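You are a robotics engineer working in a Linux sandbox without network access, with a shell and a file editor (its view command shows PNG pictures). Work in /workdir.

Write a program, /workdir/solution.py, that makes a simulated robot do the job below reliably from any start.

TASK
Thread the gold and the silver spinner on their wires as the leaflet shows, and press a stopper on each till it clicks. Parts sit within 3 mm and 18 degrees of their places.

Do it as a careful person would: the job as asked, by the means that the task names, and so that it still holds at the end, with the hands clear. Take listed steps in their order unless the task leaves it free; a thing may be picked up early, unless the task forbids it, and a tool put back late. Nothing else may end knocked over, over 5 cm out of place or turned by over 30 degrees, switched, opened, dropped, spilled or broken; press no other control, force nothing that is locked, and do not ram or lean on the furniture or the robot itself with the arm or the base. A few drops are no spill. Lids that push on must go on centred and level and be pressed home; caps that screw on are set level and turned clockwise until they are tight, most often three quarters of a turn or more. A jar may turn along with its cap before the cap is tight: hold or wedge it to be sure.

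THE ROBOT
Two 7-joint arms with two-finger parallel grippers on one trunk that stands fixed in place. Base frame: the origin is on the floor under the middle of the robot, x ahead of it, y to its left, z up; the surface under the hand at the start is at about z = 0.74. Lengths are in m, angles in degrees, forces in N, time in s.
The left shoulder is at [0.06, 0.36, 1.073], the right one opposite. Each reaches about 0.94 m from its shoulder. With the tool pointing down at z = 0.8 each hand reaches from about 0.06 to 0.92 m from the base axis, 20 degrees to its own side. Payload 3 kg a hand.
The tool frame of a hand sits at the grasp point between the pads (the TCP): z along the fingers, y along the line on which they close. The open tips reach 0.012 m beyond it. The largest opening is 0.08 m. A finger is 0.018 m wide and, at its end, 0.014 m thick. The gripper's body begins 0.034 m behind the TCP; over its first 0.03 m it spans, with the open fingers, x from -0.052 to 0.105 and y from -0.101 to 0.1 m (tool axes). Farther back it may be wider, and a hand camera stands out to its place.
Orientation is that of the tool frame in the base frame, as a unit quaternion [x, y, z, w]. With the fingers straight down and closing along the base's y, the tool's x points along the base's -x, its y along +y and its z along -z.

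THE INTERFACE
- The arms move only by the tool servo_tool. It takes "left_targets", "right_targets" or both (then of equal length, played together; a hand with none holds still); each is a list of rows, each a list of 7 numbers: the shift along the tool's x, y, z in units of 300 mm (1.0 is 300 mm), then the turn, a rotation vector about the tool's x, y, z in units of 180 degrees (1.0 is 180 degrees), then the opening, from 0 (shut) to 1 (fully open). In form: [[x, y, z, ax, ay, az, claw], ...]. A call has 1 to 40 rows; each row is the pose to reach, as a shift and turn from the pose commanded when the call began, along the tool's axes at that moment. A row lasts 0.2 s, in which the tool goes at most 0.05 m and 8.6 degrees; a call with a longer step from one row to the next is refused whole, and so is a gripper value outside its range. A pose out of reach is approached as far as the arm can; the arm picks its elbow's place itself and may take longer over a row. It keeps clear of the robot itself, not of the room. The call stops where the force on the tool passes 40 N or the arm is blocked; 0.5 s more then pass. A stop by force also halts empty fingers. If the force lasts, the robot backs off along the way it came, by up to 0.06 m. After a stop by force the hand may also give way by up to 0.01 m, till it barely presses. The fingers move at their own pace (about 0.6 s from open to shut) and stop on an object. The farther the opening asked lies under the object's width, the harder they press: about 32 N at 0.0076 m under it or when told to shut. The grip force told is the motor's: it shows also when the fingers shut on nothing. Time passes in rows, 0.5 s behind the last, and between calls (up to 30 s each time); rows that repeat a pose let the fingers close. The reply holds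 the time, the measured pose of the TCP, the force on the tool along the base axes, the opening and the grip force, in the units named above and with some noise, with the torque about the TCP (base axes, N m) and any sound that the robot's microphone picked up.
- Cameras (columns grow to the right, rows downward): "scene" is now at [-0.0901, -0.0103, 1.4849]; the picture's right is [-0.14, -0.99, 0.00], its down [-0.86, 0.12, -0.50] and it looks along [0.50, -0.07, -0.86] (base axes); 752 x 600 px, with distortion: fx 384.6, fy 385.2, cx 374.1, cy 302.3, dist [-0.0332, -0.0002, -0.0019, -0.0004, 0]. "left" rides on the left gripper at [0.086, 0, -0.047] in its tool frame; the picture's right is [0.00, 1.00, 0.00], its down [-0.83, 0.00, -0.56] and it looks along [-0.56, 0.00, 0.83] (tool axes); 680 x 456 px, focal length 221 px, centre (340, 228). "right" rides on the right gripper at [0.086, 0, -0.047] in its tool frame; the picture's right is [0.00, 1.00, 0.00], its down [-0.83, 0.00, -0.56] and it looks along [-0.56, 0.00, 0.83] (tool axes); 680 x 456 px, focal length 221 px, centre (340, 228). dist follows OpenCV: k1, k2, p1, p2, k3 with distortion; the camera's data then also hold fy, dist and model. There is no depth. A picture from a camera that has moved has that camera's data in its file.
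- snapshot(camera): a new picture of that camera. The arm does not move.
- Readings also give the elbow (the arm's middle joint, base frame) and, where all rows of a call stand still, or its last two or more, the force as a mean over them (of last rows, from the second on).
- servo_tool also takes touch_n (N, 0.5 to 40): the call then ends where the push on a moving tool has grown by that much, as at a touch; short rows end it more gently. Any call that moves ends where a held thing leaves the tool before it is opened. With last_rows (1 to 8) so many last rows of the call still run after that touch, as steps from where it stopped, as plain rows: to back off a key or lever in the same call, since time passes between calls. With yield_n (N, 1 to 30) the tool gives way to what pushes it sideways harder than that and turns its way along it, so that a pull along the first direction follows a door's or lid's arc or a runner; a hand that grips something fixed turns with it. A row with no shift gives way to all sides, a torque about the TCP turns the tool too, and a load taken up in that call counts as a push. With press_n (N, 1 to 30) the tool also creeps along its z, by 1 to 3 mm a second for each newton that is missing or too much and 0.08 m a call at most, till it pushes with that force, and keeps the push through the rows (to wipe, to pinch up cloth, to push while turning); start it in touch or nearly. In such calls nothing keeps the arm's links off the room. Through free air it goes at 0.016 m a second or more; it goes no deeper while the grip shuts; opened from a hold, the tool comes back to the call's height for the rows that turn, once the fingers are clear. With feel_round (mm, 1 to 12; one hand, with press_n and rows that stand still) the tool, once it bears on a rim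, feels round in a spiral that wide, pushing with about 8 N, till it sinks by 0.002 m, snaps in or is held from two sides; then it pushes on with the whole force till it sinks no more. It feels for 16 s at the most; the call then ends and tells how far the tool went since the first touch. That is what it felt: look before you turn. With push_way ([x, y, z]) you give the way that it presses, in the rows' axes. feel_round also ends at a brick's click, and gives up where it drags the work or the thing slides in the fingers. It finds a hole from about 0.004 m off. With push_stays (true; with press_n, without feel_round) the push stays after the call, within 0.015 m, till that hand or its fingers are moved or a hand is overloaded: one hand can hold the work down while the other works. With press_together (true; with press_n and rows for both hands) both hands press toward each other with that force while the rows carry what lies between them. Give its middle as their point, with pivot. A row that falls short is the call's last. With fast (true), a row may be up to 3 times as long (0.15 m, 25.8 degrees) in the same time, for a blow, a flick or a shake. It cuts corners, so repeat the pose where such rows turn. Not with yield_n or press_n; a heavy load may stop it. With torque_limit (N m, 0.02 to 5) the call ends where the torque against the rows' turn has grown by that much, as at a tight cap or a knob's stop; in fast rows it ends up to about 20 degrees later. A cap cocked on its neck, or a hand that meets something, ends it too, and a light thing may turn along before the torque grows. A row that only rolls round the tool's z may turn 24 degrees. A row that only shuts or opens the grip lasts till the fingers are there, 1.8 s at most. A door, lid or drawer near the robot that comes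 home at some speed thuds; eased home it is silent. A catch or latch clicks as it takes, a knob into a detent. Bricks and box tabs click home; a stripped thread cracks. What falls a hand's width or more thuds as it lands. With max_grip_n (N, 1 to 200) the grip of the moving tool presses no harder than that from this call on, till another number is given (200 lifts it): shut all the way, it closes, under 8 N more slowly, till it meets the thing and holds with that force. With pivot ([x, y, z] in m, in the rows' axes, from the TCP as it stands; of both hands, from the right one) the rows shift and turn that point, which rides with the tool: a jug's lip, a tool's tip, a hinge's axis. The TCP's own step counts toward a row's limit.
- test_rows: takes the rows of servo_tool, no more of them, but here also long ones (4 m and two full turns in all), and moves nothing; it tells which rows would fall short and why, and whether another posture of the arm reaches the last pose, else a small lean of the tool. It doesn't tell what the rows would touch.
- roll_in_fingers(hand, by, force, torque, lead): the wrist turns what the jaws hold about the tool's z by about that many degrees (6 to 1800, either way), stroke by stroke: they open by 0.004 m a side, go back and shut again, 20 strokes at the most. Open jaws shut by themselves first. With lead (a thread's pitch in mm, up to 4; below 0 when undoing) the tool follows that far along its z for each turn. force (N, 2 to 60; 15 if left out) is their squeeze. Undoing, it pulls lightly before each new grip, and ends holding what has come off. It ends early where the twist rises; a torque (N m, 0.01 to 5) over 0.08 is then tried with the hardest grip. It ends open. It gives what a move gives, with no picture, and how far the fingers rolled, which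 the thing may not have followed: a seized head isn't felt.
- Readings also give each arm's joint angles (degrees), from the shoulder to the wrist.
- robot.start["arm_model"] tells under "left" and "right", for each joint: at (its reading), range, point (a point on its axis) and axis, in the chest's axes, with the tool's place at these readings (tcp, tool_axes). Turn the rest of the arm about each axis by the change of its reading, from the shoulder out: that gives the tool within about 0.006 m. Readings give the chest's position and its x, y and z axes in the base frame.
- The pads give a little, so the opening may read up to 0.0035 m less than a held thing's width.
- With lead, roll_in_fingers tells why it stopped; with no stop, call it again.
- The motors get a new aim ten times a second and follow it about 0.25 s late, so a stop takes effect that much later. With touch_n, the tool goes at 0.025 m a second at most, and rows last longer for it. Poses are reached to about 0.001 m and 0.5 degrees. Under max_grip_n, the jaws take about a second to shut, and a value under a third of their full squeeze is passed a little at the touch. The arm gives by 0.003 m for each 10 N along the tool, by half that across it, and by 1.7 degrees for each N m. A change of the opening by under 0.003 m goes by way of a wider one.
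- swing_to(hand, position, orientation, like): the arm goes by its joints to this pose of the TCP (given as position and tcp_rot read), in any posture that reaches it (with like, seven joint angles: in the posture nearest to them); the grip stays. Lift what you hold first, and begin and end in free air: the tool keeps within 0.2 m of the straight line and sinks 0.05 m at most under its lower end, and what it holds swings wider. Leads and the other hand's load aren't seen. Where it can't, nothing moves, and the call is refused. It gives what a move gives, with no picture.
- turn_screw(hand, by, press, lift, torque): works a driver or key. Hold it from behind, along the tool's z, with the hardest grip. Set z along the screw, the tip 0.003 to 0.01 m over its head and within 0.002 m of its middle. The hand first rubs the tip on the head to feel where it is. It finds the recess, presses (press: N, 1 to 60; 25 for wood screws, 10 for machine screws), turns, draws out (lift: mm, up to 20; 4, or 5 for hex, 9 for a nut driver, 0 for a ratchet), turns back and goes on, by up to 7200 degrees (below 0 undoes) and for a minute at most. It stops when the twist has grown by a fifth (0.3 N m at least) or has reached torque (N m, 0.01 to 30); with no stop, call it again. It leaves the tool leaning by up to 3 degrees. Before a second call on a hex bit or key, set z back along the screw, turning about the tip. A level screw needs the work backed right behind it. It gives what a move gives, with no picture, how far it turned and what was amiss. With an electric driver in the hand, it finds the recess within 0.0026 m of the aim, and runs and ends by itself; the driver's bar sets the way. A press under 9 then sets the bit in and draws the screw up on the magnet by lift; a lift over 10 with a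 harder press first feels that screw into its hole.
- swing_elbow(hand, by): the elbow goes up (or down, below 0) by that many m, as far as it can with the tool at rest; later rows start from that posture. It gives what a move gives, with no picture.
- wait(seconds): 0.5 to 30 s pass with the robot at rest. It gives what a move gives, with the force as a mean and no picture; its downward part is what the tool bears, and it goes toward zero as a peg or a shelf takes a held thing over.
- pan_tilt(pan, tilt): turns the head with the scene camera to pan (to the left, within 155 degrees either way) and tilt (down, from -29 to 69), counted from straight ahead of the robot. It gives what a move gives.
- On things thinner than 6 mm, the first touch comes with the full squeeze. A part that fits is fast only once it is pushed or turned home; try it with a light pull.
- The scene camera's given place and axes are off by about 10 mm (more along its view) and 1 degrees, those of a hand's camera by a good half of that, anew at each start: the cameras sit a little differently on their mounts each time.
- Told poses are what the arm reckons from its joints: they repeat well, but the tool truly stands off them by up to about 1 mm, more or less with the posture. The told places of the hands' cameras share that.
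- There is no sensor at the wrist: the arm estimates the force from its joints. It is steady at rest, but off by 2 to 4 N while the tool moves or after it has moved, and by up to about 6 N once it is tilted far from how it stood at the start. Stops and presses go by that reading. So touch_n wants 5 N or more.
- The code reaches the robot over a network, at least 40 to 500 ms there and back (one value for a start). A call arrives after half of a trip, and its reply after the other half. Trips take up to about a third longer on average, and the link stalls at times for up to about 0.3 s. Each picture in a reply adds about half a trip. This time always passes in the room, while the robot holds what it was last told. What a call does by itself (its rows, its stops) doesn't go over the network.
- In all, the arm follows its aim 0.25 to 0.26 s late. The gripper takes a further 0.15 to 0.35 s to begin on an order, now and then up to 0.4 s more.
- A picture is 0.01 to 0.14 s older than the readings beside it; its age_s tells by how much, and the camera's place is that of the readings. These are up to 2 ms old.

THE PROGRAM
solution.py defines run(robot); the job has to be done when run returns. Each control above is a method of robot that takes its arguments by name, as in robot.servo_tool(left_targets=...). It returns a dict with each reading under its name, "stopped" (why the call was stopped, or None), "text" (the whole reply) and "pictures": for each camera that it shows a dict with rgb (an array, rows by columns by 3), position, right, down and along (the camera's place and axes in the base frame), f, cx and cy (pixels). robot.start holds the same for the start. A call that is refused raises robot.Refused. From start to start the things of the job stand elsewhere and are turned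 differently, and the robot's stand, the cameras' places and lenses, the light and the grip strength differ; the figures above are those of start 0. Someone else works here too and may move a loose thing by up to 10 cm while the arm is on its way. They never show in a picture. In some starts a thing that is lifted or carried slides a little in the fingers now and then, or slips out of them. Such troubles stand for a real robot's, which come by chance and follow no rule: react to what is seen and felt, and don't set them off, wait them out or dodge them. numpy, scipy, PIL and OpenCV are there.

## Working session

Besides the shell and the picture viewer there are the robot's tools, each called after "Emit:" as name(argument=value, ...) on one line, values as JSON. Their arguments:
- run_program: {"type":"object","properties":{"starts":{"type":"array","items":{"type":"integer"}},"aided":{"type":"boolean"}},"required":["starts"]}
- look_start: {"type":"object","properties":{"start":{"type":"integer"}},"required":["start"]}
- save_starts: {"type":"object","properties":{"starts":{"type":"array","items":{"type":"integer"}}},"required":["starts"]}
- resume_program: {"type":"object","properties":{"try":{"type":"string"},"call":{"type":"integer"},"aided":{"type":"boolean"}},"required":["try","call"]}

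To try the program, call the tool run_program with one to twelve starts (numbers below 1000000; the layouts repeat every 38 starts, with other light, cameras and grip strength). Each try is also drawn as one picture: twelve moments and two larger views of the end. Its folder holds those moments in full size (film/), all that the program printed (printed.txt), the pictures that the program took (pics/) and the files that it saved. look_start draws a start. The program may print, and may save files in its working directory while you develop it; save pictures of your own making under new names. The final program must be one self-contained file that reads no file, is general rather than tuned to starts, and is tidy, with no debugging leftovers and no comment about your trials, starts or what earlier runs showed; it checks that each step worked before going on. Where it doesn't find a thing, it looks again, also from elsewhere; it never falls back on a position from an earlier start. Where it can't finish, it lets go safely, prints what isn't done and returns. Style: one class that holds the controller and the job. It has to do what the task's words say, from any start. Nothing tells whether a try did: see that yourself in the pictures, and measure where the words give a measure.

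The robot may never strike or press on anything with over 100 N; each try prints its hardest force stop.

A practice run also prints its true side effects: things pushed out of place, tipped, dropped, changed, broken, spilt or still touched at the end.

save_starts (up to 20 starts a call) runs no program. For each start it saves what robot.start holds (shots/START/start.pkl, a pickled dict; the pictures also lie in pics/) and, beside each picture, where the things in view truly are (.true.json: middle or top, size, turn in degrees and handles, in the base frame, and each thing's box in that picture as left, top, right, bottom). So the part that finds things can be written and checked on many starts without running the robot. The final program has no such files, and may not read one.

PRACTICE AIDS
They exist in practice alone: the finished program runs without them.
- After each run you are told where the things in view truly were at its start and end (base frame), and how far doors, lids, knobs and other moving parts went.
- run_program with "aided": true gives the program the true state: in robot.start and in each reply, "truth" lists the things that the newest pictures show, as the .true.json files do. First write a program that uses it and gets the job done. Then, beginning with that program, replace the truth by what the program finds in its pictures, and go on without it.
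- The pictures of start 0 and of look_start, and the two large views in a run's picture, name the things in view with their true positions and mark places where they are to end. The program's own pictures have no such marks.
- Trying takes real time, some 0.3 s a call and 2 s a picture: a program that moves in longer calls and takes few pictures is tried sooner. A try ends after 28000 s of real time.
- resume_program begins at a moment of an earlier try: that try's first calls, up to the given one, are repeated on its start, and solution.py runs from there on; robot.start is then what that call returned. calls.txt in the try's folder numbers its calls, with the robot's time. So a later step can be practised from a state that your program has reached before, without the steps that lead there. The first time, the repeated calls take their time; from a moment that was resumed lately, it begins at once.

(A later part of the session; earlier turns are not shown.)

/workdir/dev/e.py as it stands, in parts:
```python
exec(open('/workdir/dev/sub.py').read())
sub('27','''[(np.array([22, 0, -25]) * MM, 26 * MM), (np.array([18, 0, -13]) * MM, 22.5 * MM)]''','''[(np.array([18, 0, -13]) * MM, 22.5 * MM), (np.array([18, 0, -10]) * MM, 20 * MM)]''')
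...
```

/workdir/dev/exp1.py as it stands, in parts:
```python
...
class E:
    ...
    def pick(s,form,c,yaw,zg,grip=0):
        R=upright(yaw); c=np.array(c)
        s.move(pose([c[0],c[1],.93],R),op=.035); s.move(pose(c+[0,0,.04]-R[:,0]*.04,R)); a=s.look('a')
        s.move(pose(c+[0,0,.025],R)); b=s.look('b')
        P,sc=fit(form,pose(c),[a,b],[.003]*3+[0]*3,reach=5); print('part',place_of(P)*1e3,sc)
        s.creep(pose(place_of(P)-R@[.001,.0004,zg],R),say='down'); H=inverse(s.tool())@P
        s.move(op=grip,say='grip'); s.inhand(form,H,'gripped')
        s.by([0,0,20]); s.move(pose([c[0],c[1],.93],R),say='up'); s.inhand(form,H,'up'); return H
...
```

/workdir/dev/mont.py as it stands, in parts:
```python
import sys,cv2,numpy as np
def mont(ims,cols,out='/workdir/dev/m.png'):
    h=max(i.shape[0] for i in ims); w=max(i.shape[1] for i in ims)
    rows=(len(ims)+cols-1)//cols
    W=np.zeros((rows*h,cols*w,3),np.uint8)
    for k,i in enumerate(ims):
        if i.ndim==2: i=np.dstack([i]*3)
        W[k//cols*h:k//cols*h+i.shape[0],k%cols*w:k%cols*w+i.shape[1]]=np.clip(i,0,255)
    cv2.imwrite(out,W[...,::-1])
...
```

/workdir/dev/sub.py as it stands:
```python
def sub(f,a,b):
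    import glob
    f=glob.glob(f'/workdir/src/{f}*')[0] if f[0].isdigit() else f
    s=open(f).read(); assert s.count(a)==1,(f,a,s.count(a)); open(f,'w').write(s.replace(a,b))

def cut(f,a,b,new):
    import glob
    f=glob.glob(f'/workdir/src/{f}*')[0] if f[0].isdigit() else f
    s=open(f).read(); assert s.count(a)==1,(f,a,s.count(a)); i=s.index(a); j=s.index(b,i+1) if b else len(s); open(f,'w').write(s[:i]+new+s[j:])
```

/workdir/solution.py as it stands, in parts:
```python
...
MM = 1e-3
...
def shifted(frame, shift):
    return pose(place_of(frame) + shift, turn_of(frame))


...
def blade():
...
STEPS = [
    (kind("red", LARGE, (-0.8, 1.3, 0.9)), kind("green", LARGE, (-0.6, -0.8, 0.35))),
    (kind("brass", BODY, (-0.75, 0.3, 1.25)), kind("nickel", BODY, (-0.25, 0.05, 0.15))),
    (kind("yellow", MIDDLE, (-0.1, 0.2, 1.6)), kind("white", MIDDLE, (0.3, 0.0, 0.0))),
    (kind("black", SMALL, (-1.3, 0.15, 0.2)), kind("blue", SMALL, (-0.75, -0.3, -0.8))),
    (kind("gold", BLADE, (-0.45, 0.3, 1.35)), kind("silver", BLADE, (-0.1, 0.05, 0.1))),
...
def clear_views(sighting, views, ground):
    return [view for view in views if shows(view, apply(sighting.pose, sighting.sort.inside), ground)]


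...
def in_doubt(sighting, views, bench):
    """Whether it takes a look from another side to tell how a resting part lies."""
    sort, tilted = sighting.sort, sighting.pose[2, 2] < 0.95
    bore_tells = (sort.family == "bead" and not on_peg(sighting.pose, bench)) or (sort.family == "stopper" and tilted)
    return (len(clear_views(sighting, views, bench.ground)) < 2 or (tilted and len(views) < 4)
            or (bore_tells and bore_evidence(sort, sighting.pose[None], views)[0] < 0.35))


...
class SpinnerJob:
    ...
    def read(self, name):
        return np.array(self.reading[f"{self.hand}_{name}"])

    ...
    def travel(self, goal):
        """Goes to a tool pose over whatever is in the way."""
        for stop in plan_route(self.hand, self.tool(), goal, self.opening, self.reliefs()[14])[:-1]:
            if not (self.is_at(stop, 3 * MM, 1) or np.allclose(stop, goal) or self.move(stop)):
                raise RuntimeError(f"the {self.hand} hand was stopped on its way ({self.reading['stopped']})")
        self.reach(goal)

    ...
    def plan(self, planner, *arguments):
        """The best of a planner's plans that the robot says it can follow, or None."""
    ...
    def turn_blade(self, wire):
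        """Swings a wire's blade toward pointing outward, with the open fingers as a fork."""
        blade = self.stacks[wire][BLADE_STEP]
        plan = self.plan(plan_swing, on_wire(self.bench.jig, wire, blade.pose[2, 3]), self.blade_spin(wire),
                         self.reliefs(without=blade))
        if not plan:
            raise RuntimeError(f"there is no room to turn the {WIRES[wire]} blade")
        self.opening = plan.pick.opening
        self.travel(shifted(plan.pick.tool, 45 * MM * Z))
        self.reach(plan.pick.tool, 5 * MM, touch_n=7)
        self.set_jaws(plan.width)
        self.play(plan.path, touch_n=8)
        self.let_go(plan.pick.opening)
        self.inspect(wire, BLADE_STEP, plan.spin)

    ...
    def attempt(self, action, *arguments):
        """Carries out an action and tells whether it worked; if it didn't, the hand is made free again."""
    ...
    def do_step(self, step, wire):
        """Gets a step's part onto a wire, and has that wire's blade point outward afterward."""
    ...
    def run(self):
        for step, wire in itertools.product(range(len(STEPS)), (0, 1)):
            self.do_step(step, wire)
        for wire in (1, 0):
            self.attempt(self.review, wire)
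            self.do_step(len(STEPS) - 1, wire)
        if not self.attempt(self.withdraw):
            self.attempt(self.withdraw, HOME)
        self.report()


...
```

```bash
cd /workdir; cat > dev/e1.py <<'EOF'
exec(open('dev/sub.py').read())
sub('55','''    return (len(clear_views(sighting, views, bench.ground)) < 2 or (tilted and len(views) < 4)
''','''    return (len(clear_views(sighting, views, bench.ground)) < 2
            or ((tilted or sighting.rating < 0.26) and len(views) < 4)
''')
sub('90','''        for wire in (1, 0):
            self.attempt(self.review, wire)
            self.do_step(len(STEPS) - 1, wire)
''','''        for _ in range(3):  # until a review finds nothing to mend
            done = len(self.deeds)
            for wire in (1, 0):
                self.attempt(self.review, wire)
                self.do_step(len(STEPS) - 1, wire)
            if len(self.deeds) == done:
                break
''')
sub('90','''        self.opening = plan.pick.opening
        self.travel(shifted(plan.pick.tool, 45 * MM * Z))
''','''        self.deeds.append(("turn", blade.sort.name))
        self.opening = plan.pick.opening
        self.travel(shifted(plan.pick.tool, 45 * MM * Z))
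''')
EOF
python dev/e1.py; cat src/*.py > solution.py; python -c "import solution"; cp -r src old/src_033; ls runs/032_start119; head -20 runs/032_start119/calls.txt | cut -c1-200; ls runs/032_start119/pics | head -5; df -h . | tail -1; python - <<'EOF'
import random
random.seed(7); L=list(range(38)); random.shuffle(L); S=[38*random.randrange(10,2000)+k for k in L]; print(L); print(S[:12],S[12:24],S[24:36],S[36:])
EOF
```

```text
calls.txt
film
film.png
log.pkl
out.txt
pics
printed.txt
solution.py
1 1.2 s servo_tool
2 3.2 s swing_to
3 4.7 s servo_tool
4 4.8 s snapshot
5 6.9 s servo_tool
6 7.0 s snapshot
7 10.7 s servo_tool
8 10.9 s snapshot
9 14.4 s servo_tool
10 14.5 s snapshot
11 17.4 s servo_tool
12 17.5 s snapshot
13 20.7 s servo_tool
14 20.9 s snapshot
15 23.6 s servo_tool
16 23.7 s snapshot
17 26.4 s servo_tool
18 26.5 s snapshot
19 29.9 s servo_tool
20 32.1 s swing_to
000_left.json
000_left.png
000_right.json
000_right.png
000_scene.json
/dev/vda        252G   13G   69G  16% /
[5, 37, 28, 8, 33, 15, 19, 11, 27, 30, 12, 0, 36, 14, 10, 21, 34, 26, 31, 17, 22, 7, 35, 24, 13, 2, 29, 32, 16, 1, 18, 23, 6, 4, 3, 25, 9, 20]
[11595, 42483, 9566, 44810, 24391, 43981, 63897, 53439, 14467, 8428, 45650, 44802] [50120, 14986, 29346, 7963, 43012, 55810, 5275, 44287, 5038, 48533, 16413, 39012] [53327, 41726, 33659, 60870, 24830, 36595, 45960, 72261, 35650, 28504, 23677, 19709] [62177, 14384]
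```

Emit:
run_program(starts=[11595,42483,9566,44810,24391,43981,63897,53439,14467,8428,45650,44802])

```text
start 11595: the program ran to its end; ended at 1622 s after 1017 calls; force stops 0; side effects: none; picture: runs/033_start11595/film.png
truly, at the start (base frame, m): spinner jig middle [0.741, 0.011, 0.811], turned -77.0 degrees; red bead middle [0.88, 0.219, 0.747], turned -179.0 degrees; brass spinner body middle [0.675, 0.357, 0.753], turned 74.0 degrees; yellow bead middle [0.802, 0.139, 0.746], turned 86.0 degrees; black bead middle [0.783, 0.187, 0.76], turned 90.0 degrees; gold spinner blade middle [0.586, 0.244, 0.745], turned -124.0 degrees; orange bead middle [0.713, 0.247, 0.76], turned 90.0 degrees; green bead middle [0.58, -0.057, 0.747], turned 40.0 degrees; nickel spinner body middle [0.728, -0.378, 0.753], turned 65.0 degrees; white bead middle [0.845, -0.223, 0.746], turned -77.0 degrees; blue bead middle [0.783, -0.183, 0.76], turned -90.0 degrees; silver spinner blade middle [0.666, -0.145, 0.75], turned 55.0 degrees; pink bead middle [0.713, -0.243, 0.76], turned -90.0 degrees; wire stopper middle [0.868, 0.045, 0.746], turned -137.0 degrees; wire stopper middle [0.813, -0.235, 0.755], turned -115.0 degrees; silver spinner board middle [0.738, -0.243, 0.769], turned -90.0 degrees
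truly, at the end (base frame, m): spinner jig middle [0.75, -0.027, 0.811], turned -75.0 degrees; brass spinner body middle [0.736, 0.026, 0.815], turned 70.0 degrees; gold spinner blade middle [0.734, 0.038, 0.84], turned 106.0 degrees; green bead middle [0.765, -0.08, 0.794], turned 34.0 degrees; nickel spinner body middle [0.765, -0.08, 0.815], turned 66.0 degrees; white bead middle [0.765, -0.08, 0.834], turned -73.0 degrees; blue bead middle [0.765, -0.079, 0.845], turned -145.0 degrees; silver spinner blade middle [0.768, -0.09, 0.84], turned -72.0 degrees; pink bead middle [0.765, -0.08, 0.867], turned -90.0 degrees; wire stopper middle [0.765, -0.08, 0.881], turned -116.0 degrees; wire stopper middle [0.736, 0.027, 0.881], turned -116.0 degrees
Setback: the white bead isn't where it was seen.
Setback: the blue bead is not in the fingers.
Setback: the blue bead isn't where it was seen.

start 42483: the program ran to its end; ended at 2234 s after 957 calls; force stops 0; side effects: none; picture: runs/033_start42483/film.png
truly, at the start (base frame, m): spinner jig middle [0.646, -0.007, 0.811], turned -81.0 degrees; red bead middle [0.628, 0.167, 0.756], turned -148.0 degrees; brass spinner body middle [0.568, -0.061, 0.753], turned 9.0 degrees; yellow bead middle [0.648, 0.125, 0.746], turned 57.0 degrees; black bead middle [0.733, 0.187, 0.76], turned 90.0 degrees; gold spinner blade middle [0.781, 0.327, 0.75], turned 8.0 degrees; orange bead middle [0.663, 0.247, 0.76], turned 90.0 degrees; green bead middle [0.823, -0.115, 0.747], turned -106.0 degrees; nickel spinner body middle [0.544, -0.163, 0.753], turned 0.0 degrees; white bead middle [0.812, -0.251, 0.746], turned -95.0 degrees; blue bead middle [0.732, -0.194, 0.76], turned -101.0 degrees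; silver spinner blade middle [0.84, -0.016, 0.744], turned -162.0 degrees; pink bead middle [0.652, -0.24, 0.76], turned -101.0 degrees; wire stopper middle [0.628, 0.291, 0.755], turned -49.0 degrees; wire stopper middle [0.733, 0.089, 0.746], turned 38.0 degrees; gold spinner board middle [0.688, 0.247, 0.769], turned -90.0 degrees
truly, at the end (base frame, m): spinner jig middle [0.646, -0.007, 0.811], turned -81.0 degrees; red bead middle [0.637, 0.047, 0.794], turned -146.0 degrees; brass spinner body middle [0.638, 0.047, 0.815], turned 10.0 degrees; yellow bead middle [0.638, 0.047, 0.834], turned 60.0 degrees; black bead middle [0.637, 0.048, 0.845], turned 91.0 degrees; gold spinner blade middle [0.636, 0.058, 0.84], turned 99.0 degrees; orange bead middle [0.638, 0.047, 0.867], turned 93.0 degrees; green bead middle [0.655, -0.062, 0.794], turned -112.0 degrees; nickel spinner body middle [0.655, -0.062, 0.815], turned 17.0 degrees; white bead middle [0.655, -0.061, 0.834], turned -101.0 degrees; blue bead middle [0.655, -0.062, 0.845], turned -103.0 degrees; silver spinner blade middle [0.84, -0.003, 0.744], turned 178.0 degrees; pink bead middle [0.652, -0.24, 0.76], turned -101.0 degrees; wire stopper middle [0.637, 0.047, 0.881], turned -57.0 degrees; wire stopper middle [0.733, 0.089, 0.746], turned 38.0 degrees
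Setback: there is no way to grip the silver blade.
Setback: there is no way to grip the silver blade.
Setback: there is no way to grip the silver blade.
Setback: there is no way to grip the silver blade.
Setback: there is no way to grip the silver blade.
Setback: there is no way to grip the silver blade.
Setback: there is no way to grip the silver blade.
Setback: there is no way to grip the silver blade.
Setback: there is no way to grip the silver blade.
Setback: there is no way to grip the silver blade.
Setback: there is no way to grip the silver blade.
Setback: there is no way to grip the silver blade.
Setback: there is no way to grip the silver blade.
Setback: there is no way to grip the silver blade.
Not done: the silver spinner lacks its silver blade, pink bead, grey stopper, because too many tries went wrong.

start 9566: the program ran to its end; ended at 1215 s after 680 calls; force stops 0; side effects: none; picture: runs/033_start9566/film.png
truly, at the start (base frame, m): spinner jig middle [0.748, -0.022, 0.811], turned -85.0 degrees; red bead middle [0.636, 0.034, 0.747], turned -148.0 degrees; brass spinner body middle [0.7, 0.208, 0.762], turned -121.0 degrees; yellow bead middle [0.518, -0.002, 0.746], turned 128.0 degrees; black bead middle [0.672, 0.16, 0.76], turned 92.0 degrees; gold spinner blade middle [0.484, 0.046, 0.744], turned 79.0 degrees; orange bead middle [0.6, 0.218, 0.76], turned 92.0 degrees; green bead middle [0.562, -0.354, 0.756], turned -105.0 degrees; nickel spinner body middle [0.56, 0.047, 0.753], turned 16.0 degrees; white bead middle [0.665, -0.125, 0.746], turned 62.0 degrees; blue bead middle [0.673, -0.215, 0.76], turned -86.0 degrees; silver spinner blade middle [0.646, -0.468, 0.744], turned 111.0 degrees; pink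 bead middle [0.607, -0.28, 0.76], turned -86.0 degrees; wire stopper middle [0.577, 0.264, 0.755], turned -130.0 degrees; wire stopper middle [0.674, -0.405, 0.746], turned 98.0 degrees; gold spinner board middle [0.625, 0.218, 0.769], turned -88.0 degrees
truly, at the end (base frame, m): spinner jig middle [0.748, -0.022, 0.811], turned -85.0 degrees; red bead middle [0.743, 0.033, 0.794], turned -147.0 degrees; brass spinner body middle [0.743, 0.033, 0.815], turned -123.0 degrees; yellow bead middle [0.743, 0.032, 0.834], turned 134.0 degrees; black bead middle [0.744, 0.032, 0.845], turned 83.0 degrees; gold spinner blade middle [0.743, 0.044, 0.84], turned 93.0 degrees; orange bead middle [0.743, 0.033, 0.867], turned 99.0 degrees; green bead middle [0.752, -0.076, 0.794], turned -103.0 degrees; nickel spinner body middle [0.752, -0.077, 0.815], turned 124.0 degrees; white bead middle [0.753, -0.076, 0.834], turned 57.0 degrees; blue bead middle [0.752, -0.076, 0.845], turned -81.0 degrees; silver spinner blade middle [0.753, -0.088, 0.84], turned -84.0 degrees; pink bead middle [0.752, -0.077, 0.867], turned -92.0 degrees; wire stopper middle [0.743, 0.033, 0.881], turned -136.0 degrees; wire stopper middle [0.752, -0.077, 0.881], turned 102.0 degrees

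start 44810: the program ran to its end; ended at 2605 s after 1372 calls; force stops 0; side effects: none; picture: runs/033_start44810/film.png
truly, at the start (base frame, m): spinner jig middle [0.776, 0.001, 0.811], turned -96.0 degrees; red bead middle [0.892, -0.083, 0.747], turned -163.0 degrees; brass spinner body middle [0.717, 0.381, 0.753], turned -18.0 degrees; yellow bead middle [0.685, 0.264, 0.746], turned -18.0 degrees; gold spinner blade middle [0.669, 0.141, 0.744], turned 85.0 degrees; orange bead middle [0.771, 0.251, 0.76], turned 88.0 degrees; green bead middle [0.752, -0.127, 0.747], turned -74.0 degrees; nickel spinner body middle [0.852, 0.005, 0.753], turned -114.0 degrees; white bead middle [0.696, -0.026, 0.746], turned -175.0 degrees; silver spinner blade middle [0.794, -0.323, 0.753], turned -54.0 degrees; pink bead middle [0.775, -0.242, 0.76], turned -96.0 degrees; wire stopper middle [0.645, 0.014, 0.746], turned 70.0 degrees; wire stopper middle [0.699, -0.066, 0.746], turned -101.0 degrees; gold spinner board middle [0.796, 0.25, 0.769], turned -92.0 degrees; silver spinner board middle [0.8, -0.244, 0.769], turned -96.0 degrees
truly, at the end (base frame, m): spinner jig middle [0.762, -0.003, 0.811], turned -95.0 degrees; brass spinner body middle [0.766, 0.051, 0.815], turned -27.0 degrees; black bead middle [0.767, 0.051, 0.845], turned 86.0 degrees; gold spinner blade middle [0.768, 0.063, 0.84], turned 85.0 degrees; orange bead middle [0.766, 0.051, 0.867], turned 88.0 degrees; green bead middle [0.757, -0.057, 0.794], turned -77.0 degrees; nickel spinner body middle [0.757, -0.058, 0.815], turned 48.0 degrees; white bead middle [0.758, -0.058, 0.834], turned -176.0 degrees; blue bead middle [0.757, -0.057, 0.845], turned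 -82.0 degrees; silver spinner blade middle [0.756, -0.069, 0.84], turned -96.0 degrees; pink bead middle [0.756, -0.058, 0.867], turned -87.0 degrees; wire stopper middle [0.767, 0.051, 0.881], turned 62.0 degrees; wire stopper middle [0.757, -0.058, 0.881], turned -105.0 degrees
Setback: the left hand didn't arrive (it fell short).
Setback: the silver blade is not in the fingers.

start 24391: the program ran to its end; ended at 1494 s after 948 calls; force stops 0; side effects: none; picture: runs/033_start24391/film.png
truly, at the start (base frame, m): spinner jig middle [0.604, 0.0, 0.811], turned -110.0 degrees; red bead middle [0.671, 0.363, 0.747], turned 92.0 degrees; brass spinner body middle [0.807, 0.379, 0.753], turned 120.0 degrees; yellow bead middle [0.526, 0.17, 0.746], turned 156.0 degrees; black bead middle [0.75, 0.173, 0.76], turned 84.0 degrees; gold spinner blade middle [0.709, 0.391, 0.745], turned 178.0 degrees; orange bead middle [0.686, 0.24, 0.76], turned 84.0 degrees; green bead middle [0.794, -0.208, 0.747], turned 69.0 degrees; nickel spinner body middle [0.706, -0.078, 0.753], turned 98.0 degrees; white bead middle [0.796, -0.17, 0.746], turned -13.0 degrees; blue bead middle [0.741, -0.172, 0.76], turned -91.0 degrees; silver spinner blade middle [0.779, -0.415, 0.744], turned 82.0 degrees; pink bead middle [0.669, -0.23, 0.76], turned -91.0 degrees; wire stopper middle [0.721, 0.23, 0.755], turned 34.0 degrees; wire stopper middle [0.781, -0.04, 0.746], turned 44.0 degrees; gold spinner board middle [0.711, 0.237, 0.769], turned -96.0 degrees
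truly, at the end (base frame, m): spinner jig middle [0.604, 0.0, 0.811], turned -109.0 degrees; red bead middle [0.623, 0.052, 0.794], turned 85.0 degrees; brass spinner body middle [0.622, 0.051, 0.815], turned 133.0 degrees; yellow bead middle [0.622, 0.051, 0.834], turned 166.0 degrees; black bead middle [0.622, 0.051, 0.845], turned 90.0 degrees; gold spinner blade middle [0.625, 0.062, 0.84], turned 73.0 degrees; orange bead middle [0.623, 0.051, 0.867], turned 90.0 degrees; green bead middle [0.585, -0.052, 0.794], turned 70.0 degrees; nickel spinner body middle [0.586, -0.052, 0.815], turned 101.0 degrees; white bead middle [0.586, -0.052, 0.834], turned -10.0 degrees; blue bead middle [0.586, -0.052, 0.845], turned -95.0 degrees; silver spinner blade middle [0.582, -0.063, 0.84], turned -110.0 degrees; pink bead middle [0.585, -0.052, 0.867], turned 3.0 degrees; wire stopper middle [0.622, 0.052, 0.881], turned 30.0 degrees; wire stopper middle [0.585, -0.052, 0.881], turned 34.0 degrees
Setback: the right hand was stopped on its way (stopped in row 6 (right hand): the arm was blocked (forearm on something outside); the commanded pose is now the measured one).
Setback: the silver blade isn't on its wire.
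Setback: the pink bead is not in the fingers.

start 43981: the program ran to its end; ended at 1717 s after 1032 calls; force stops 0; side effects: none; picture: runs/033_start43981/film.png
truly, at the start (base frame, m): spinner jig middle [0.759, -0.142, 0.811], turned -26.0 degrees; red bead middle [0.676, 0.175, 0.756], turned -87.0 degrees; brass spinner body middle [0.697, -0.246, 0.753], turned -19.0 degrees; yellow bead middle [0.709, -0.02, 0.746], turned -31.0 degrees; gold spinner blade middle [0.871, 0.109, 0.744], turned -123.0 degrees; orange bead middle [0.713, 0.097, 0.76], turned 90.0 degrees; green bead middle [0.878, -0.441, 0.747], turned 114.0 degrees; nickel spinner body middle [0.66, -0.484, 0.762], turned 152.0 degrees; white bead middle [0.627, -0.222, 0.746], turned 62.0 degrees; blue bead middle [0.783, -0.333, 0.76], turned -90.0 degrees; silver spinner blade middle [0.718, -0.312, 0.753], turned -159.0 degrees; pink bead middle [0.713, -0.393, 0.76], turned -90.0 degrees; wire stopper middle [0.76, -0.027, 0.746], turned -100.0 degrees; wire stopper middle [0.863, -0.519, 0.746], turned 58.0 degrees; gold spinner board middle [0.738, 0.097, 0.769], turned -90.0 degrees; silver spinner board middle [0.738, -0.393, 0.769], turned -90.0 degrees
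truly, at the end (base frame, m): spinner jig middle [0.759, -0.142, 0.811], turned -26.0 degrees; red bead middle [0.71, -0.118, 0.794], turned 101.0 degrees; brass spinner body middle [0.709, -0.118, 0.815], turned -2.0 degrees; yellow bead middle [0.71, -0.118, 0.834], turned -35.0 degrees; black bead middle [0.71, -0.118, 0.845], turned 103.0 degrees; gold spinner blade middle [0.7, -0.112, 0.84], turned 148.0 degrees; green bead middle [0.808, -0.166, 0.794], turned 101.0 degrees; nickel spinner body middle [0.809, -0.167, 0.815], turned 158.0 degrees; white bead middle [0.809, -0.166, 0.834], turned 65.0 degrees; blue bead middle [0.809, -0.166, 0.845], turned -76.0 degrees; silver spinner blade middle [0.818, -0.171, 0.84], turned -27.0 degrees; pink bead middle [0.809, -0.167, 0.867], turned -89.0 degrees; wire stopper middle [0.808, -0.166, 0.881], turned -104.0 degrees; wire stopper middle [0.71, -0.118, 0.881], turned 53.0 degrees
Setback: the green bead doesn't go onto its wire.
Setback: the yellow bead isn't where it was seen.

start 63897: the program ran to its end; ended at 1201 s after 778 calls; force stops 0; side effects: none; picture: runs/033_start63897/film.png
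truly, at the start (base frame, m): spinner jig middle [0.602, -0.106, 0.811], turned -174.0 degrees; red bead middle [0.756, 0.051, 0.747], turned -53.0 degrees; brass spinner body middle [0.796, -0.143, 0.753], turned 152.0 degrees; yellow bead middle [0.861, 0.282, 0.746], turned 25.0 degrees; black bead middle [0.761, 0.133, 0.76], turned 85.0 degrees; gold spinner blade middle [0.613, 0.017, 0.745], turned 15.0 degrees; orange bead middle [0.696, 0.199, 0.76], turned 85.0 degrees; green bead middle [0.581, -0.255, 0.747], turned 156.0 degrees; nickel spinner body middle [0.719, 0.048, 0.753], turned -53.0 degrees; white bead middle [0.866, -0.069, 0.746], turned 67.0 degrees; blue bead middle [0.783, -0.233, 0.76], turned -90.0 degrees; silver spinner blade middle [0.676, -0.27, 0.753], turned -149.0 degrees; pink bead middle [0.713, -0.293, 0.76], turned -90.0 degrees; wire stopper middle [0.662, -0.023, 0.746], turned -121.0 degrees; wire stopper middle [0.845, -0.275, 0.746], turned 132.0 degrees; gold spinner board middle [0.721, 0.196, 0.769], turned -95.0 degrees
truly, at the end (base frame, m): spinner jig middle [0.602, -0.106, 0.811], turned -174.0 degrees; red bead middle [0.656, -0.1, 0.794], turned -51.0 degrees; brass spinner body middle [0.657, -0.1, 0.815], turned 151.0 degrees; yellow bead middle [0.657, -0.1, 0.834], turned 3.0 degrees; black bead middle [0.658, -0.1, 0.845], turned 84.0 degrees; gold spinner blade middle [0.668, -0.099, 0.84], turned 7.0 degrees; orange bead middle [0.657, -0.1, 0.867], turned 84.0 degrees; green bead middle [0.547, -0.112, 0.794], turned 162.0 degrees; nickel spinner body middle [0.547, -0.112, 0.815], turned -55.0 degrees; white bead middle [0.547, -0.111, 0.834], turned 58.0 degrees; blue bead middle [0.548,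 -0.112, 0.845], turned -91.0 degrees; silver spinner blade middle [0.536, -0.113, 0.84], turned -174.0 degrees; pink bead middle [0.547, -0.112, 0.867], turned -80.0 degrees; wire stopper middle [0.548, -0.112, 0.881], turned -115.0 degrees; wire stopper middle [0.657, -0.1, 0.881], turned 141.0 degrees
Setback: the white bead isn't where it was seen.

start 53439: the program ran to its end; ended at 1148 s after 777 calls; force stops 0; side effects: none; picture: runs/033_start53439/film.png
truly, at the start (base frame, m): spinner jig middle [0.595, -0.065, 0.811], turned -164.0 degrees; red bead middle [0.528, 0.077, 0.747], turned -160.0 degrees; brass spinner body middle [0.613, 0.239, 0.762], turned -149.0 degrees; yellow bead middle [0.621, 0.034, 0.746], turned 59.0 degrees; black bead middle [0.705, 0.075, 0.76], turned 83.0 degrees; gold spinner blade middle [0.818, -0.013, 0.744], turned -124.0 degrees; orange bead middle [0.642, 0.143, 0.76], turned 83.0 degrees; green bead middle [0.763, -0.29, 0.756], turned 143.0 degrees; nickel spinner body middle [0.796, -0.124, 0.753], turned 23.0 degrees; white bead middle [0.619, -0.345, 0.755], turned 0.0 degrees; blue bead middle [0.733, -0.283, 0.76], turned -90.0 degrees; silver spinner blade middle [0.563, -0.255, 0.744], turned 106.0 degrees; pink bead middle [0.663, -0.343, 0.76], turned -90.0 degrees; wire stopper middle [0.824, 0.202, 0.746], turned 41.0 degrees; wire stopper middle [0.576, -0.36, 0.746], turned -159.0 degrees; gold spinner board middle [0.667, 0.14, 0.769], turned -97.0 degrees
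truly, at the end (base frame, m): spinner jig middle [0.595, -0.065, 0.811], turned -163.0 degrees; red bead middle [0.648, -0.048, 0.794], turned -171.0 degrees; brass spinner body middle [0.648, -0.049, 0.815], turned -154.0 degrees; yellow bead middle [0.648, -0.048, 0.834], turned 60.0 degrees; black bead middle [0.647, -0.049, 0.845], turned 87.0 degrees; gold spinner blade middle [0.659, -0.046, 0.84], turned 16.0 degrees; orange bead middle [0.648, -0.049, 0.867], turned 83.0 degrees; green bead middle [0.542, -0.081, 0.794], turned 149.0 degrees; nickel spinner body middle [0.543, -0.08, 0.815], turned 18.0 degrees; white bead middle [0.543, -0.08, 0.834], turned 3.0 degrees; silver spinner blade middle [0.532, -0.083, 0.84], turned -164.0 degrees; wire stopper middle [0.648, -0.049, 0.881], turned 36.0 degrees; wire stopper middle [0.543, -0.08, 0.881], turned -164.0 degrees

start 14467: the program ran to its end; ended at 1071 s after 731 calls; force stops 0; side effects: none; picture: runs/033_start14467/film.png
truly, at the start (base frame, m): spinner jig middle [0.596, 0.068, 0.811], turned -3.0 degrees; red bead middle [0.493, -0.005, 0.747], turned -84.0 degrees; brass spinner body middle [0.638, 0.383, 0.753], turned -87.0 degrees; yellow bead middle [0.554, 0.386, 0.746], turned 163.0 degrees; black bead middle [0.686, 0.186, 0.76], turned 86.0 degrees; gold spinner blade middle [0.511, 0.252, 0.744], turned 47.0 degrees; orange bead middle [0.621, 0.251, 0.76], turned 86.0 degrees; green bead middle [0.605, -0.376, 0.747], turned 103.0 degrees; nickel spinner body middle [0.591, -0.124, 0.753], turned 103.0 degrees; white bead middle [0.749, -0.362, 0.746], turned 102.0 degrees; blue bead middle [0.683, -0.183, 0.76], turned -90.0 degrees; silver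 spinner blade middle [0.494, -0.33, 0.744], turned 60.0 degrees; pink bead middle [0.613, -0.243, 0.76], turned -90.0 degrees; wire stopper middle [0.529, 0.317, 0.746], turned 119.0 degrees; wire stopper middle [0.582, -0.077, 0.746], turned 158.0 degrees; gold spinner board middle [0.646, 0.249, 0.769], turned -94.0 degrees
truly, at the end (base frame, m): spinner jig middle [0.596, 0.068, 0.811], turned -3.0 degrees; red bead middle [0.541, 0.071, 0.794], turned -91.0 degrees; brass spinner body middle [0.541, 0.07, 0.815], turned -80.0 degrees; yellow bead middle [0.542, 0.072, 0.834], turned 157.0 degrees; black bead middle [0.541, 0.071, 0.845], turned 90.0 degrees; gold spinner blade middle [0.53, 0.071, 0.84], turned 178.0 degrees; orange bead middle [0.541, 0.071, 0.867], turned 108.0 degrees; green bead middle [0.651, 0.066, 0.794], turned 97.0 degrees; nickel spinner body middle [0.652, 0.065, 0.815], turned 110.0 degrees; white bead middle [0.651, 0.066, 0.834], turned 106.0 degrees; blue bead middle [0.651, 0.066, 0.845], turned -90.0 degrees; silver spinner blade middle [0.662, 0.064, 0.84], turned -6.0 degrees; wire stopper middle [0.651, 0.065, 0.881], turned 121.0 degrees; wire stopper middle [0.541, 0.071, 0.881], turned 154.0 degrees

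start 8428: the program ran to its end; ended at 1435 s after 808 calls; force stops 0; side effects: none; picture: runs/033_start8428/film.png
truly, at the start (base frame, m): spinner jig middle [0.493, -0.004, 0.811], turned -168.0 degrees; red bead middle [0.675, 0.362, 0.756], turned 141.0 degrees; brass spinner body middle [0.681, -0.07, 0.753], turned -160.0 degrees; yellow bead middle [0.759, 0.148, 0.746], turned 154.0 degrees; black bead middle [0.712, 0.262, 0.76], turned 97.0 degrees; gold spinner blade middle [0.563, 0.135, 0.744], turned 143.0 degrees; orange bead middle [0.635, 0.313, 0.76], turned 97.0 degrees; green bead middle [0.476, -0.085, 0.747], turned 12.0 degrees; nickel spinner body middle [0.719, -0.257, 0.762], turned -72.0 degrees; white bead middle [0.719, -0.08, 0.746], turned 113.0 degrees; blue bead middle [0.683, -0.133, 0.76], turned -90.0 degrees; silver spinner blade middle [0.548, -0.26, 0.75], turned 166.0 degrees; pink bead middle [0.613, -0.193, 0.76], turned -90.0 degrees; wire stopper middle [0.586, 0.175, 0.746], turned 93.0 degrees; wire stopper middle [0.698, -0.318, 0.746], turned 78.0 degrees; silver spinner board middle [0.638, -0.193, 0.769], turned -90.0 degrees
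truly, at the end (base frame, m): spinner jig middle [0.493, -0.004, 0.811], turned -168.0 degrees; red bead middle [0.546, 0.008, 0.794], turned 119.0 degrees; brass spinner body middle [0.547, 0.007, 0.815], turned -162.0 degrees; yellow bead middle [0.546, 0.008, 0.834], turned 149.0 degrees; black bead middle [0.547, 0.008, 0.845], turned 79.0 degrees; gold spinner blade middle [0.558, 0.01, 0.84], turned 12.0 degrees; orange bead middle [0.547, 0.008, 0.867], turned 81.0 degrees; green bead middle [0.439, -0.014, 0.794], turned 16.0 degrees; nickel spinner body middle [0.439, -0.015, 0.815], turned -69.0 degrees; white bead middle [0.439, -0.015, 0.834], turned 111.0 degrees; blue bead middle [0.44, -0.015, 0.845], turned -80.0 degrees; silver spinner blade middle [0.428, -0.017, 0.84], turned -172.0 degrees; pink bead middle [0.439, -0.014, 0.867], turned -97.0 degrees; wire stopper middle [0.439, -0.015, 0.881], turned 85.0 degrees; wire stopper middle [0.547, 0.007, 0.881], turned 80.0 degrees
Setback: the silver blade is not in the fingers.
Setback: the grey stopper isn't where it was seen.

start 45650: the program ran to its end; ended at 1236 s after 760 calls; force stops 0; side effects: none; picture: runs/033_start45650/film.png
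truly, at the start (base frame, m): spinner jig middle [0.645, -0.118, 0.811], turned -93.0 degrees; red bead middle [0.729, -0.073, 0.747], turned 143.0 degrees; brass spinner body middle [0.574, 0.203, 0.753], turned 171.0 degrees; yellow bead middle [0.757, 0.117, 0.755], turned -67.0 degrees; black bead middle [0.733, 0.087, 0.76], turned 90.0 degrees; gold spinner blade middle [0.589, 0.044, 0.748], turned 15.0 degrees; orange bead middle [0.663, 0.147, 0.76], turned 90.0 degrees; green bead middle [0.564, -0.347, 0.747], turned 70.0 degrees; nickel spinner body middle [0.783, -0.097, 0.753], turned -166.0 degrees; white bead middle [0.752, -0.496, 0.746], turned 23.0 degrees; blue bead middle [0.748, -0.278, 0.76], turned -91.0 degrees; silver spinner blade middle [0.786, -0.178, 0.744], turned 79.0 degrees; pink bead middle [0.677, -0.336, 0.76], turned -91.0 degrees; wire stopper middle [0.563, -0.119, 0.746], turned -124.0 degrees; wire stopper middle [0.691, -0.307, 0.755], turned -18.0 degrees; gold spinner board middle [0.688, 0.147, 0.769], turned -90.0 degrees
truly, at the end (base frame, m): spinner jig middle [0.645, -0.118, 0.811], turned -93.0 degrees; red bead middle [0.647, -0.064, 0.794], turned 138.0 degrees; brass spinner body middle [0.648, -0.063, 0.815], turned -178.0 degrees; yellow bead middle [0.647, -0.063, 0.834], turned -62.0 degrees; black bead middle [0.647, -0.063, 0.845], turned 85.0 degrees; gold spinner blade middle [0.648, -0.052, 0.84], turned 86.0 degrees; green bead middle [0.642, -0.173, 0.794], turned 62.0 degrees; nickel spinner body middle [0.642, -0.173, 0.815], turned -161.0 degrees; white bead middle [0.642, -0.172, 0.834], turned 28.0 degrees; silver spinner blade middle [0.642, -0.184, 0.84], turned -91.0 degrees; pink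 bead middle [0.642, -0.174, 0.867], turned -91.0 degrees; wire stopper middle [0.642, -0.173, 0.881], turned -129.0 degrees; wire stopper middle [0.648, -0.063, 0.881], turned -24.0 degrees

start 44802: the program ran to its end; ended at 959 s after 670 calls; force stops 0; side effects: none; picture: runs/033_start44802/film.png
truly, at the start (base frame, m): spinner jig middle [0.456, -0.042, 0.811], turned -7.0 degrees; red bead middle [0.781, 0.016, 0.747], turned 127.0 degrees; brass spinner body middle [0.765, 0.305, 0.753], turned 5.0 degrees; yellow bead middle [0.684, 0.271, 0.755], turned -96.0 degrees; black bead middle [0.681, 0.143, 0.76], turned 88.0 degrees; gold spinner blade middle [0.462, 0.076, 0.744], turned 75.0 degrees; orange bead middle [0.613, 0.206, 0.76], turned 88.0 degrees; green bead middle [0.757, -0.04, 0.747], turned -20.0 degrees; nickel spinner body middle [0.609, 0.069, 0.753], turned -138.0 degrees; white bead middle [0.605, -0.407, 0.746], turned 70.0 degrees; blue bead middle [0.665, -0.194, 0.76], turned -83.0 degrees; silver spinner blade middle [0.668, -0.095, 0.744], turned 52.0 degrees; pink bead middle [0.602, -0.262, 0.76], turned -83.0 degrees; wire stopper middle [0.498, 0.045, 0.746], turned 5.0 degrees; wire stopper middle [0.754, -0.103, 0.746], turned 172.0 degrees; gold spinner board middle [0.638, 0.205, 0.769], turned -92.0 degrees
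truly, at the end (base frame, m): spinner jig middle [0.456, -0.042, 0.811], turned -7.0 degrees; red bead middle [0.4, -0.036, 0.794], turned -9.0 degrees; brass spinner body middle [0.402, -0.036, 0.815], turned 2.0 degrees; yellow bead middle [0.401, -0.035, 0.834], turned -139.0 degrees; black bead middle [0.402, -0.035, 0.845], turned 100.0 degrees; gold spinner blade middle [0.39, -0.034, 0.84], turned 172.0 degrees; orange bead middle [0.401, -0.035, 0.867], turned 85.0 degrees; green bead middle [0.51, -0.048, 0.794], turned -25.0 degrees; nickel spinner body middle [0.511, -0.048, 0.815], turned -135.0 degrees; white bead middle [0.51, -0.048, 0.834], turned 66.0 degrees; blue bead middle [0.51, -0.048, 0.845], turned -89.0 degrees; silver spinner blade middle [0.521, -0.05, 0.84], turned -8.0 degrees; pink bead middle [0.51, -0.048, 0.867], turned -83.0 degrees; wire stopper middle [0.401, -0.036, 0.881], turned 11.0 degrees; wire stopper middle [0.51, -0.048, 0.881], turned 175.0 degrees
```

```bash
cd /workdir; cp solution.py old/solution_033.py; ls runs/033_start11595/pics | tail -6; cat runs/033_start11595/pics/$(ls runs/033_start11595/pics | grep json | tail -1); cat > dev/fin.py <<'EOF'
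import sys,glob,cv2,numpy as np,os
T=[]
for d in sorted(glob.glob('/workdir/runs/%s_*'%sys.argv[1]),key=lambda d:os.path.getmtime(d+'/solution.py')):
    P=sorted([p for p in glob.glob(d+'/pics/*.png') if 'scene' not in p],key=lambda p:int(os.path.basename(p).split('_')[0]))[-2:]
    ims=[cv2.resize(np.uint8(255*(cv2.imread(p)[120:330,290:390]/255)**.7),None,fx=2,fy=2,interpolation=cv2.INTER_CUBIC) for p in P]
    im=np.hstack(ims); cv2.putText(im,d.split('start')[1],(4,16),0,.55,(0,0,255),2); T.append(im)
while len(T)%4: T.append(0*T[0])
cv2.imwrite('/workdir/dev/m.png',np.vstack([np.hstack(T[k:k+4]) for k in range(0,len(T),4)]))
EOF
python dev/fin.py 033
```

```text
984_left.json
984_left.png
987_left.json
987_left.png
990_left.json
990_left.png
{"position": [0.8985, 0.0327, 0.8678], "right": [-0.343, -0.9393, -0.0007], "down": [-0.9343, 0.3412, -0.1027], "along": [0.0967, -0.0346, -0.9947], "f": 220.8, "cx": 340.0, "cy": 228.0, "age_s": 0.094}
```

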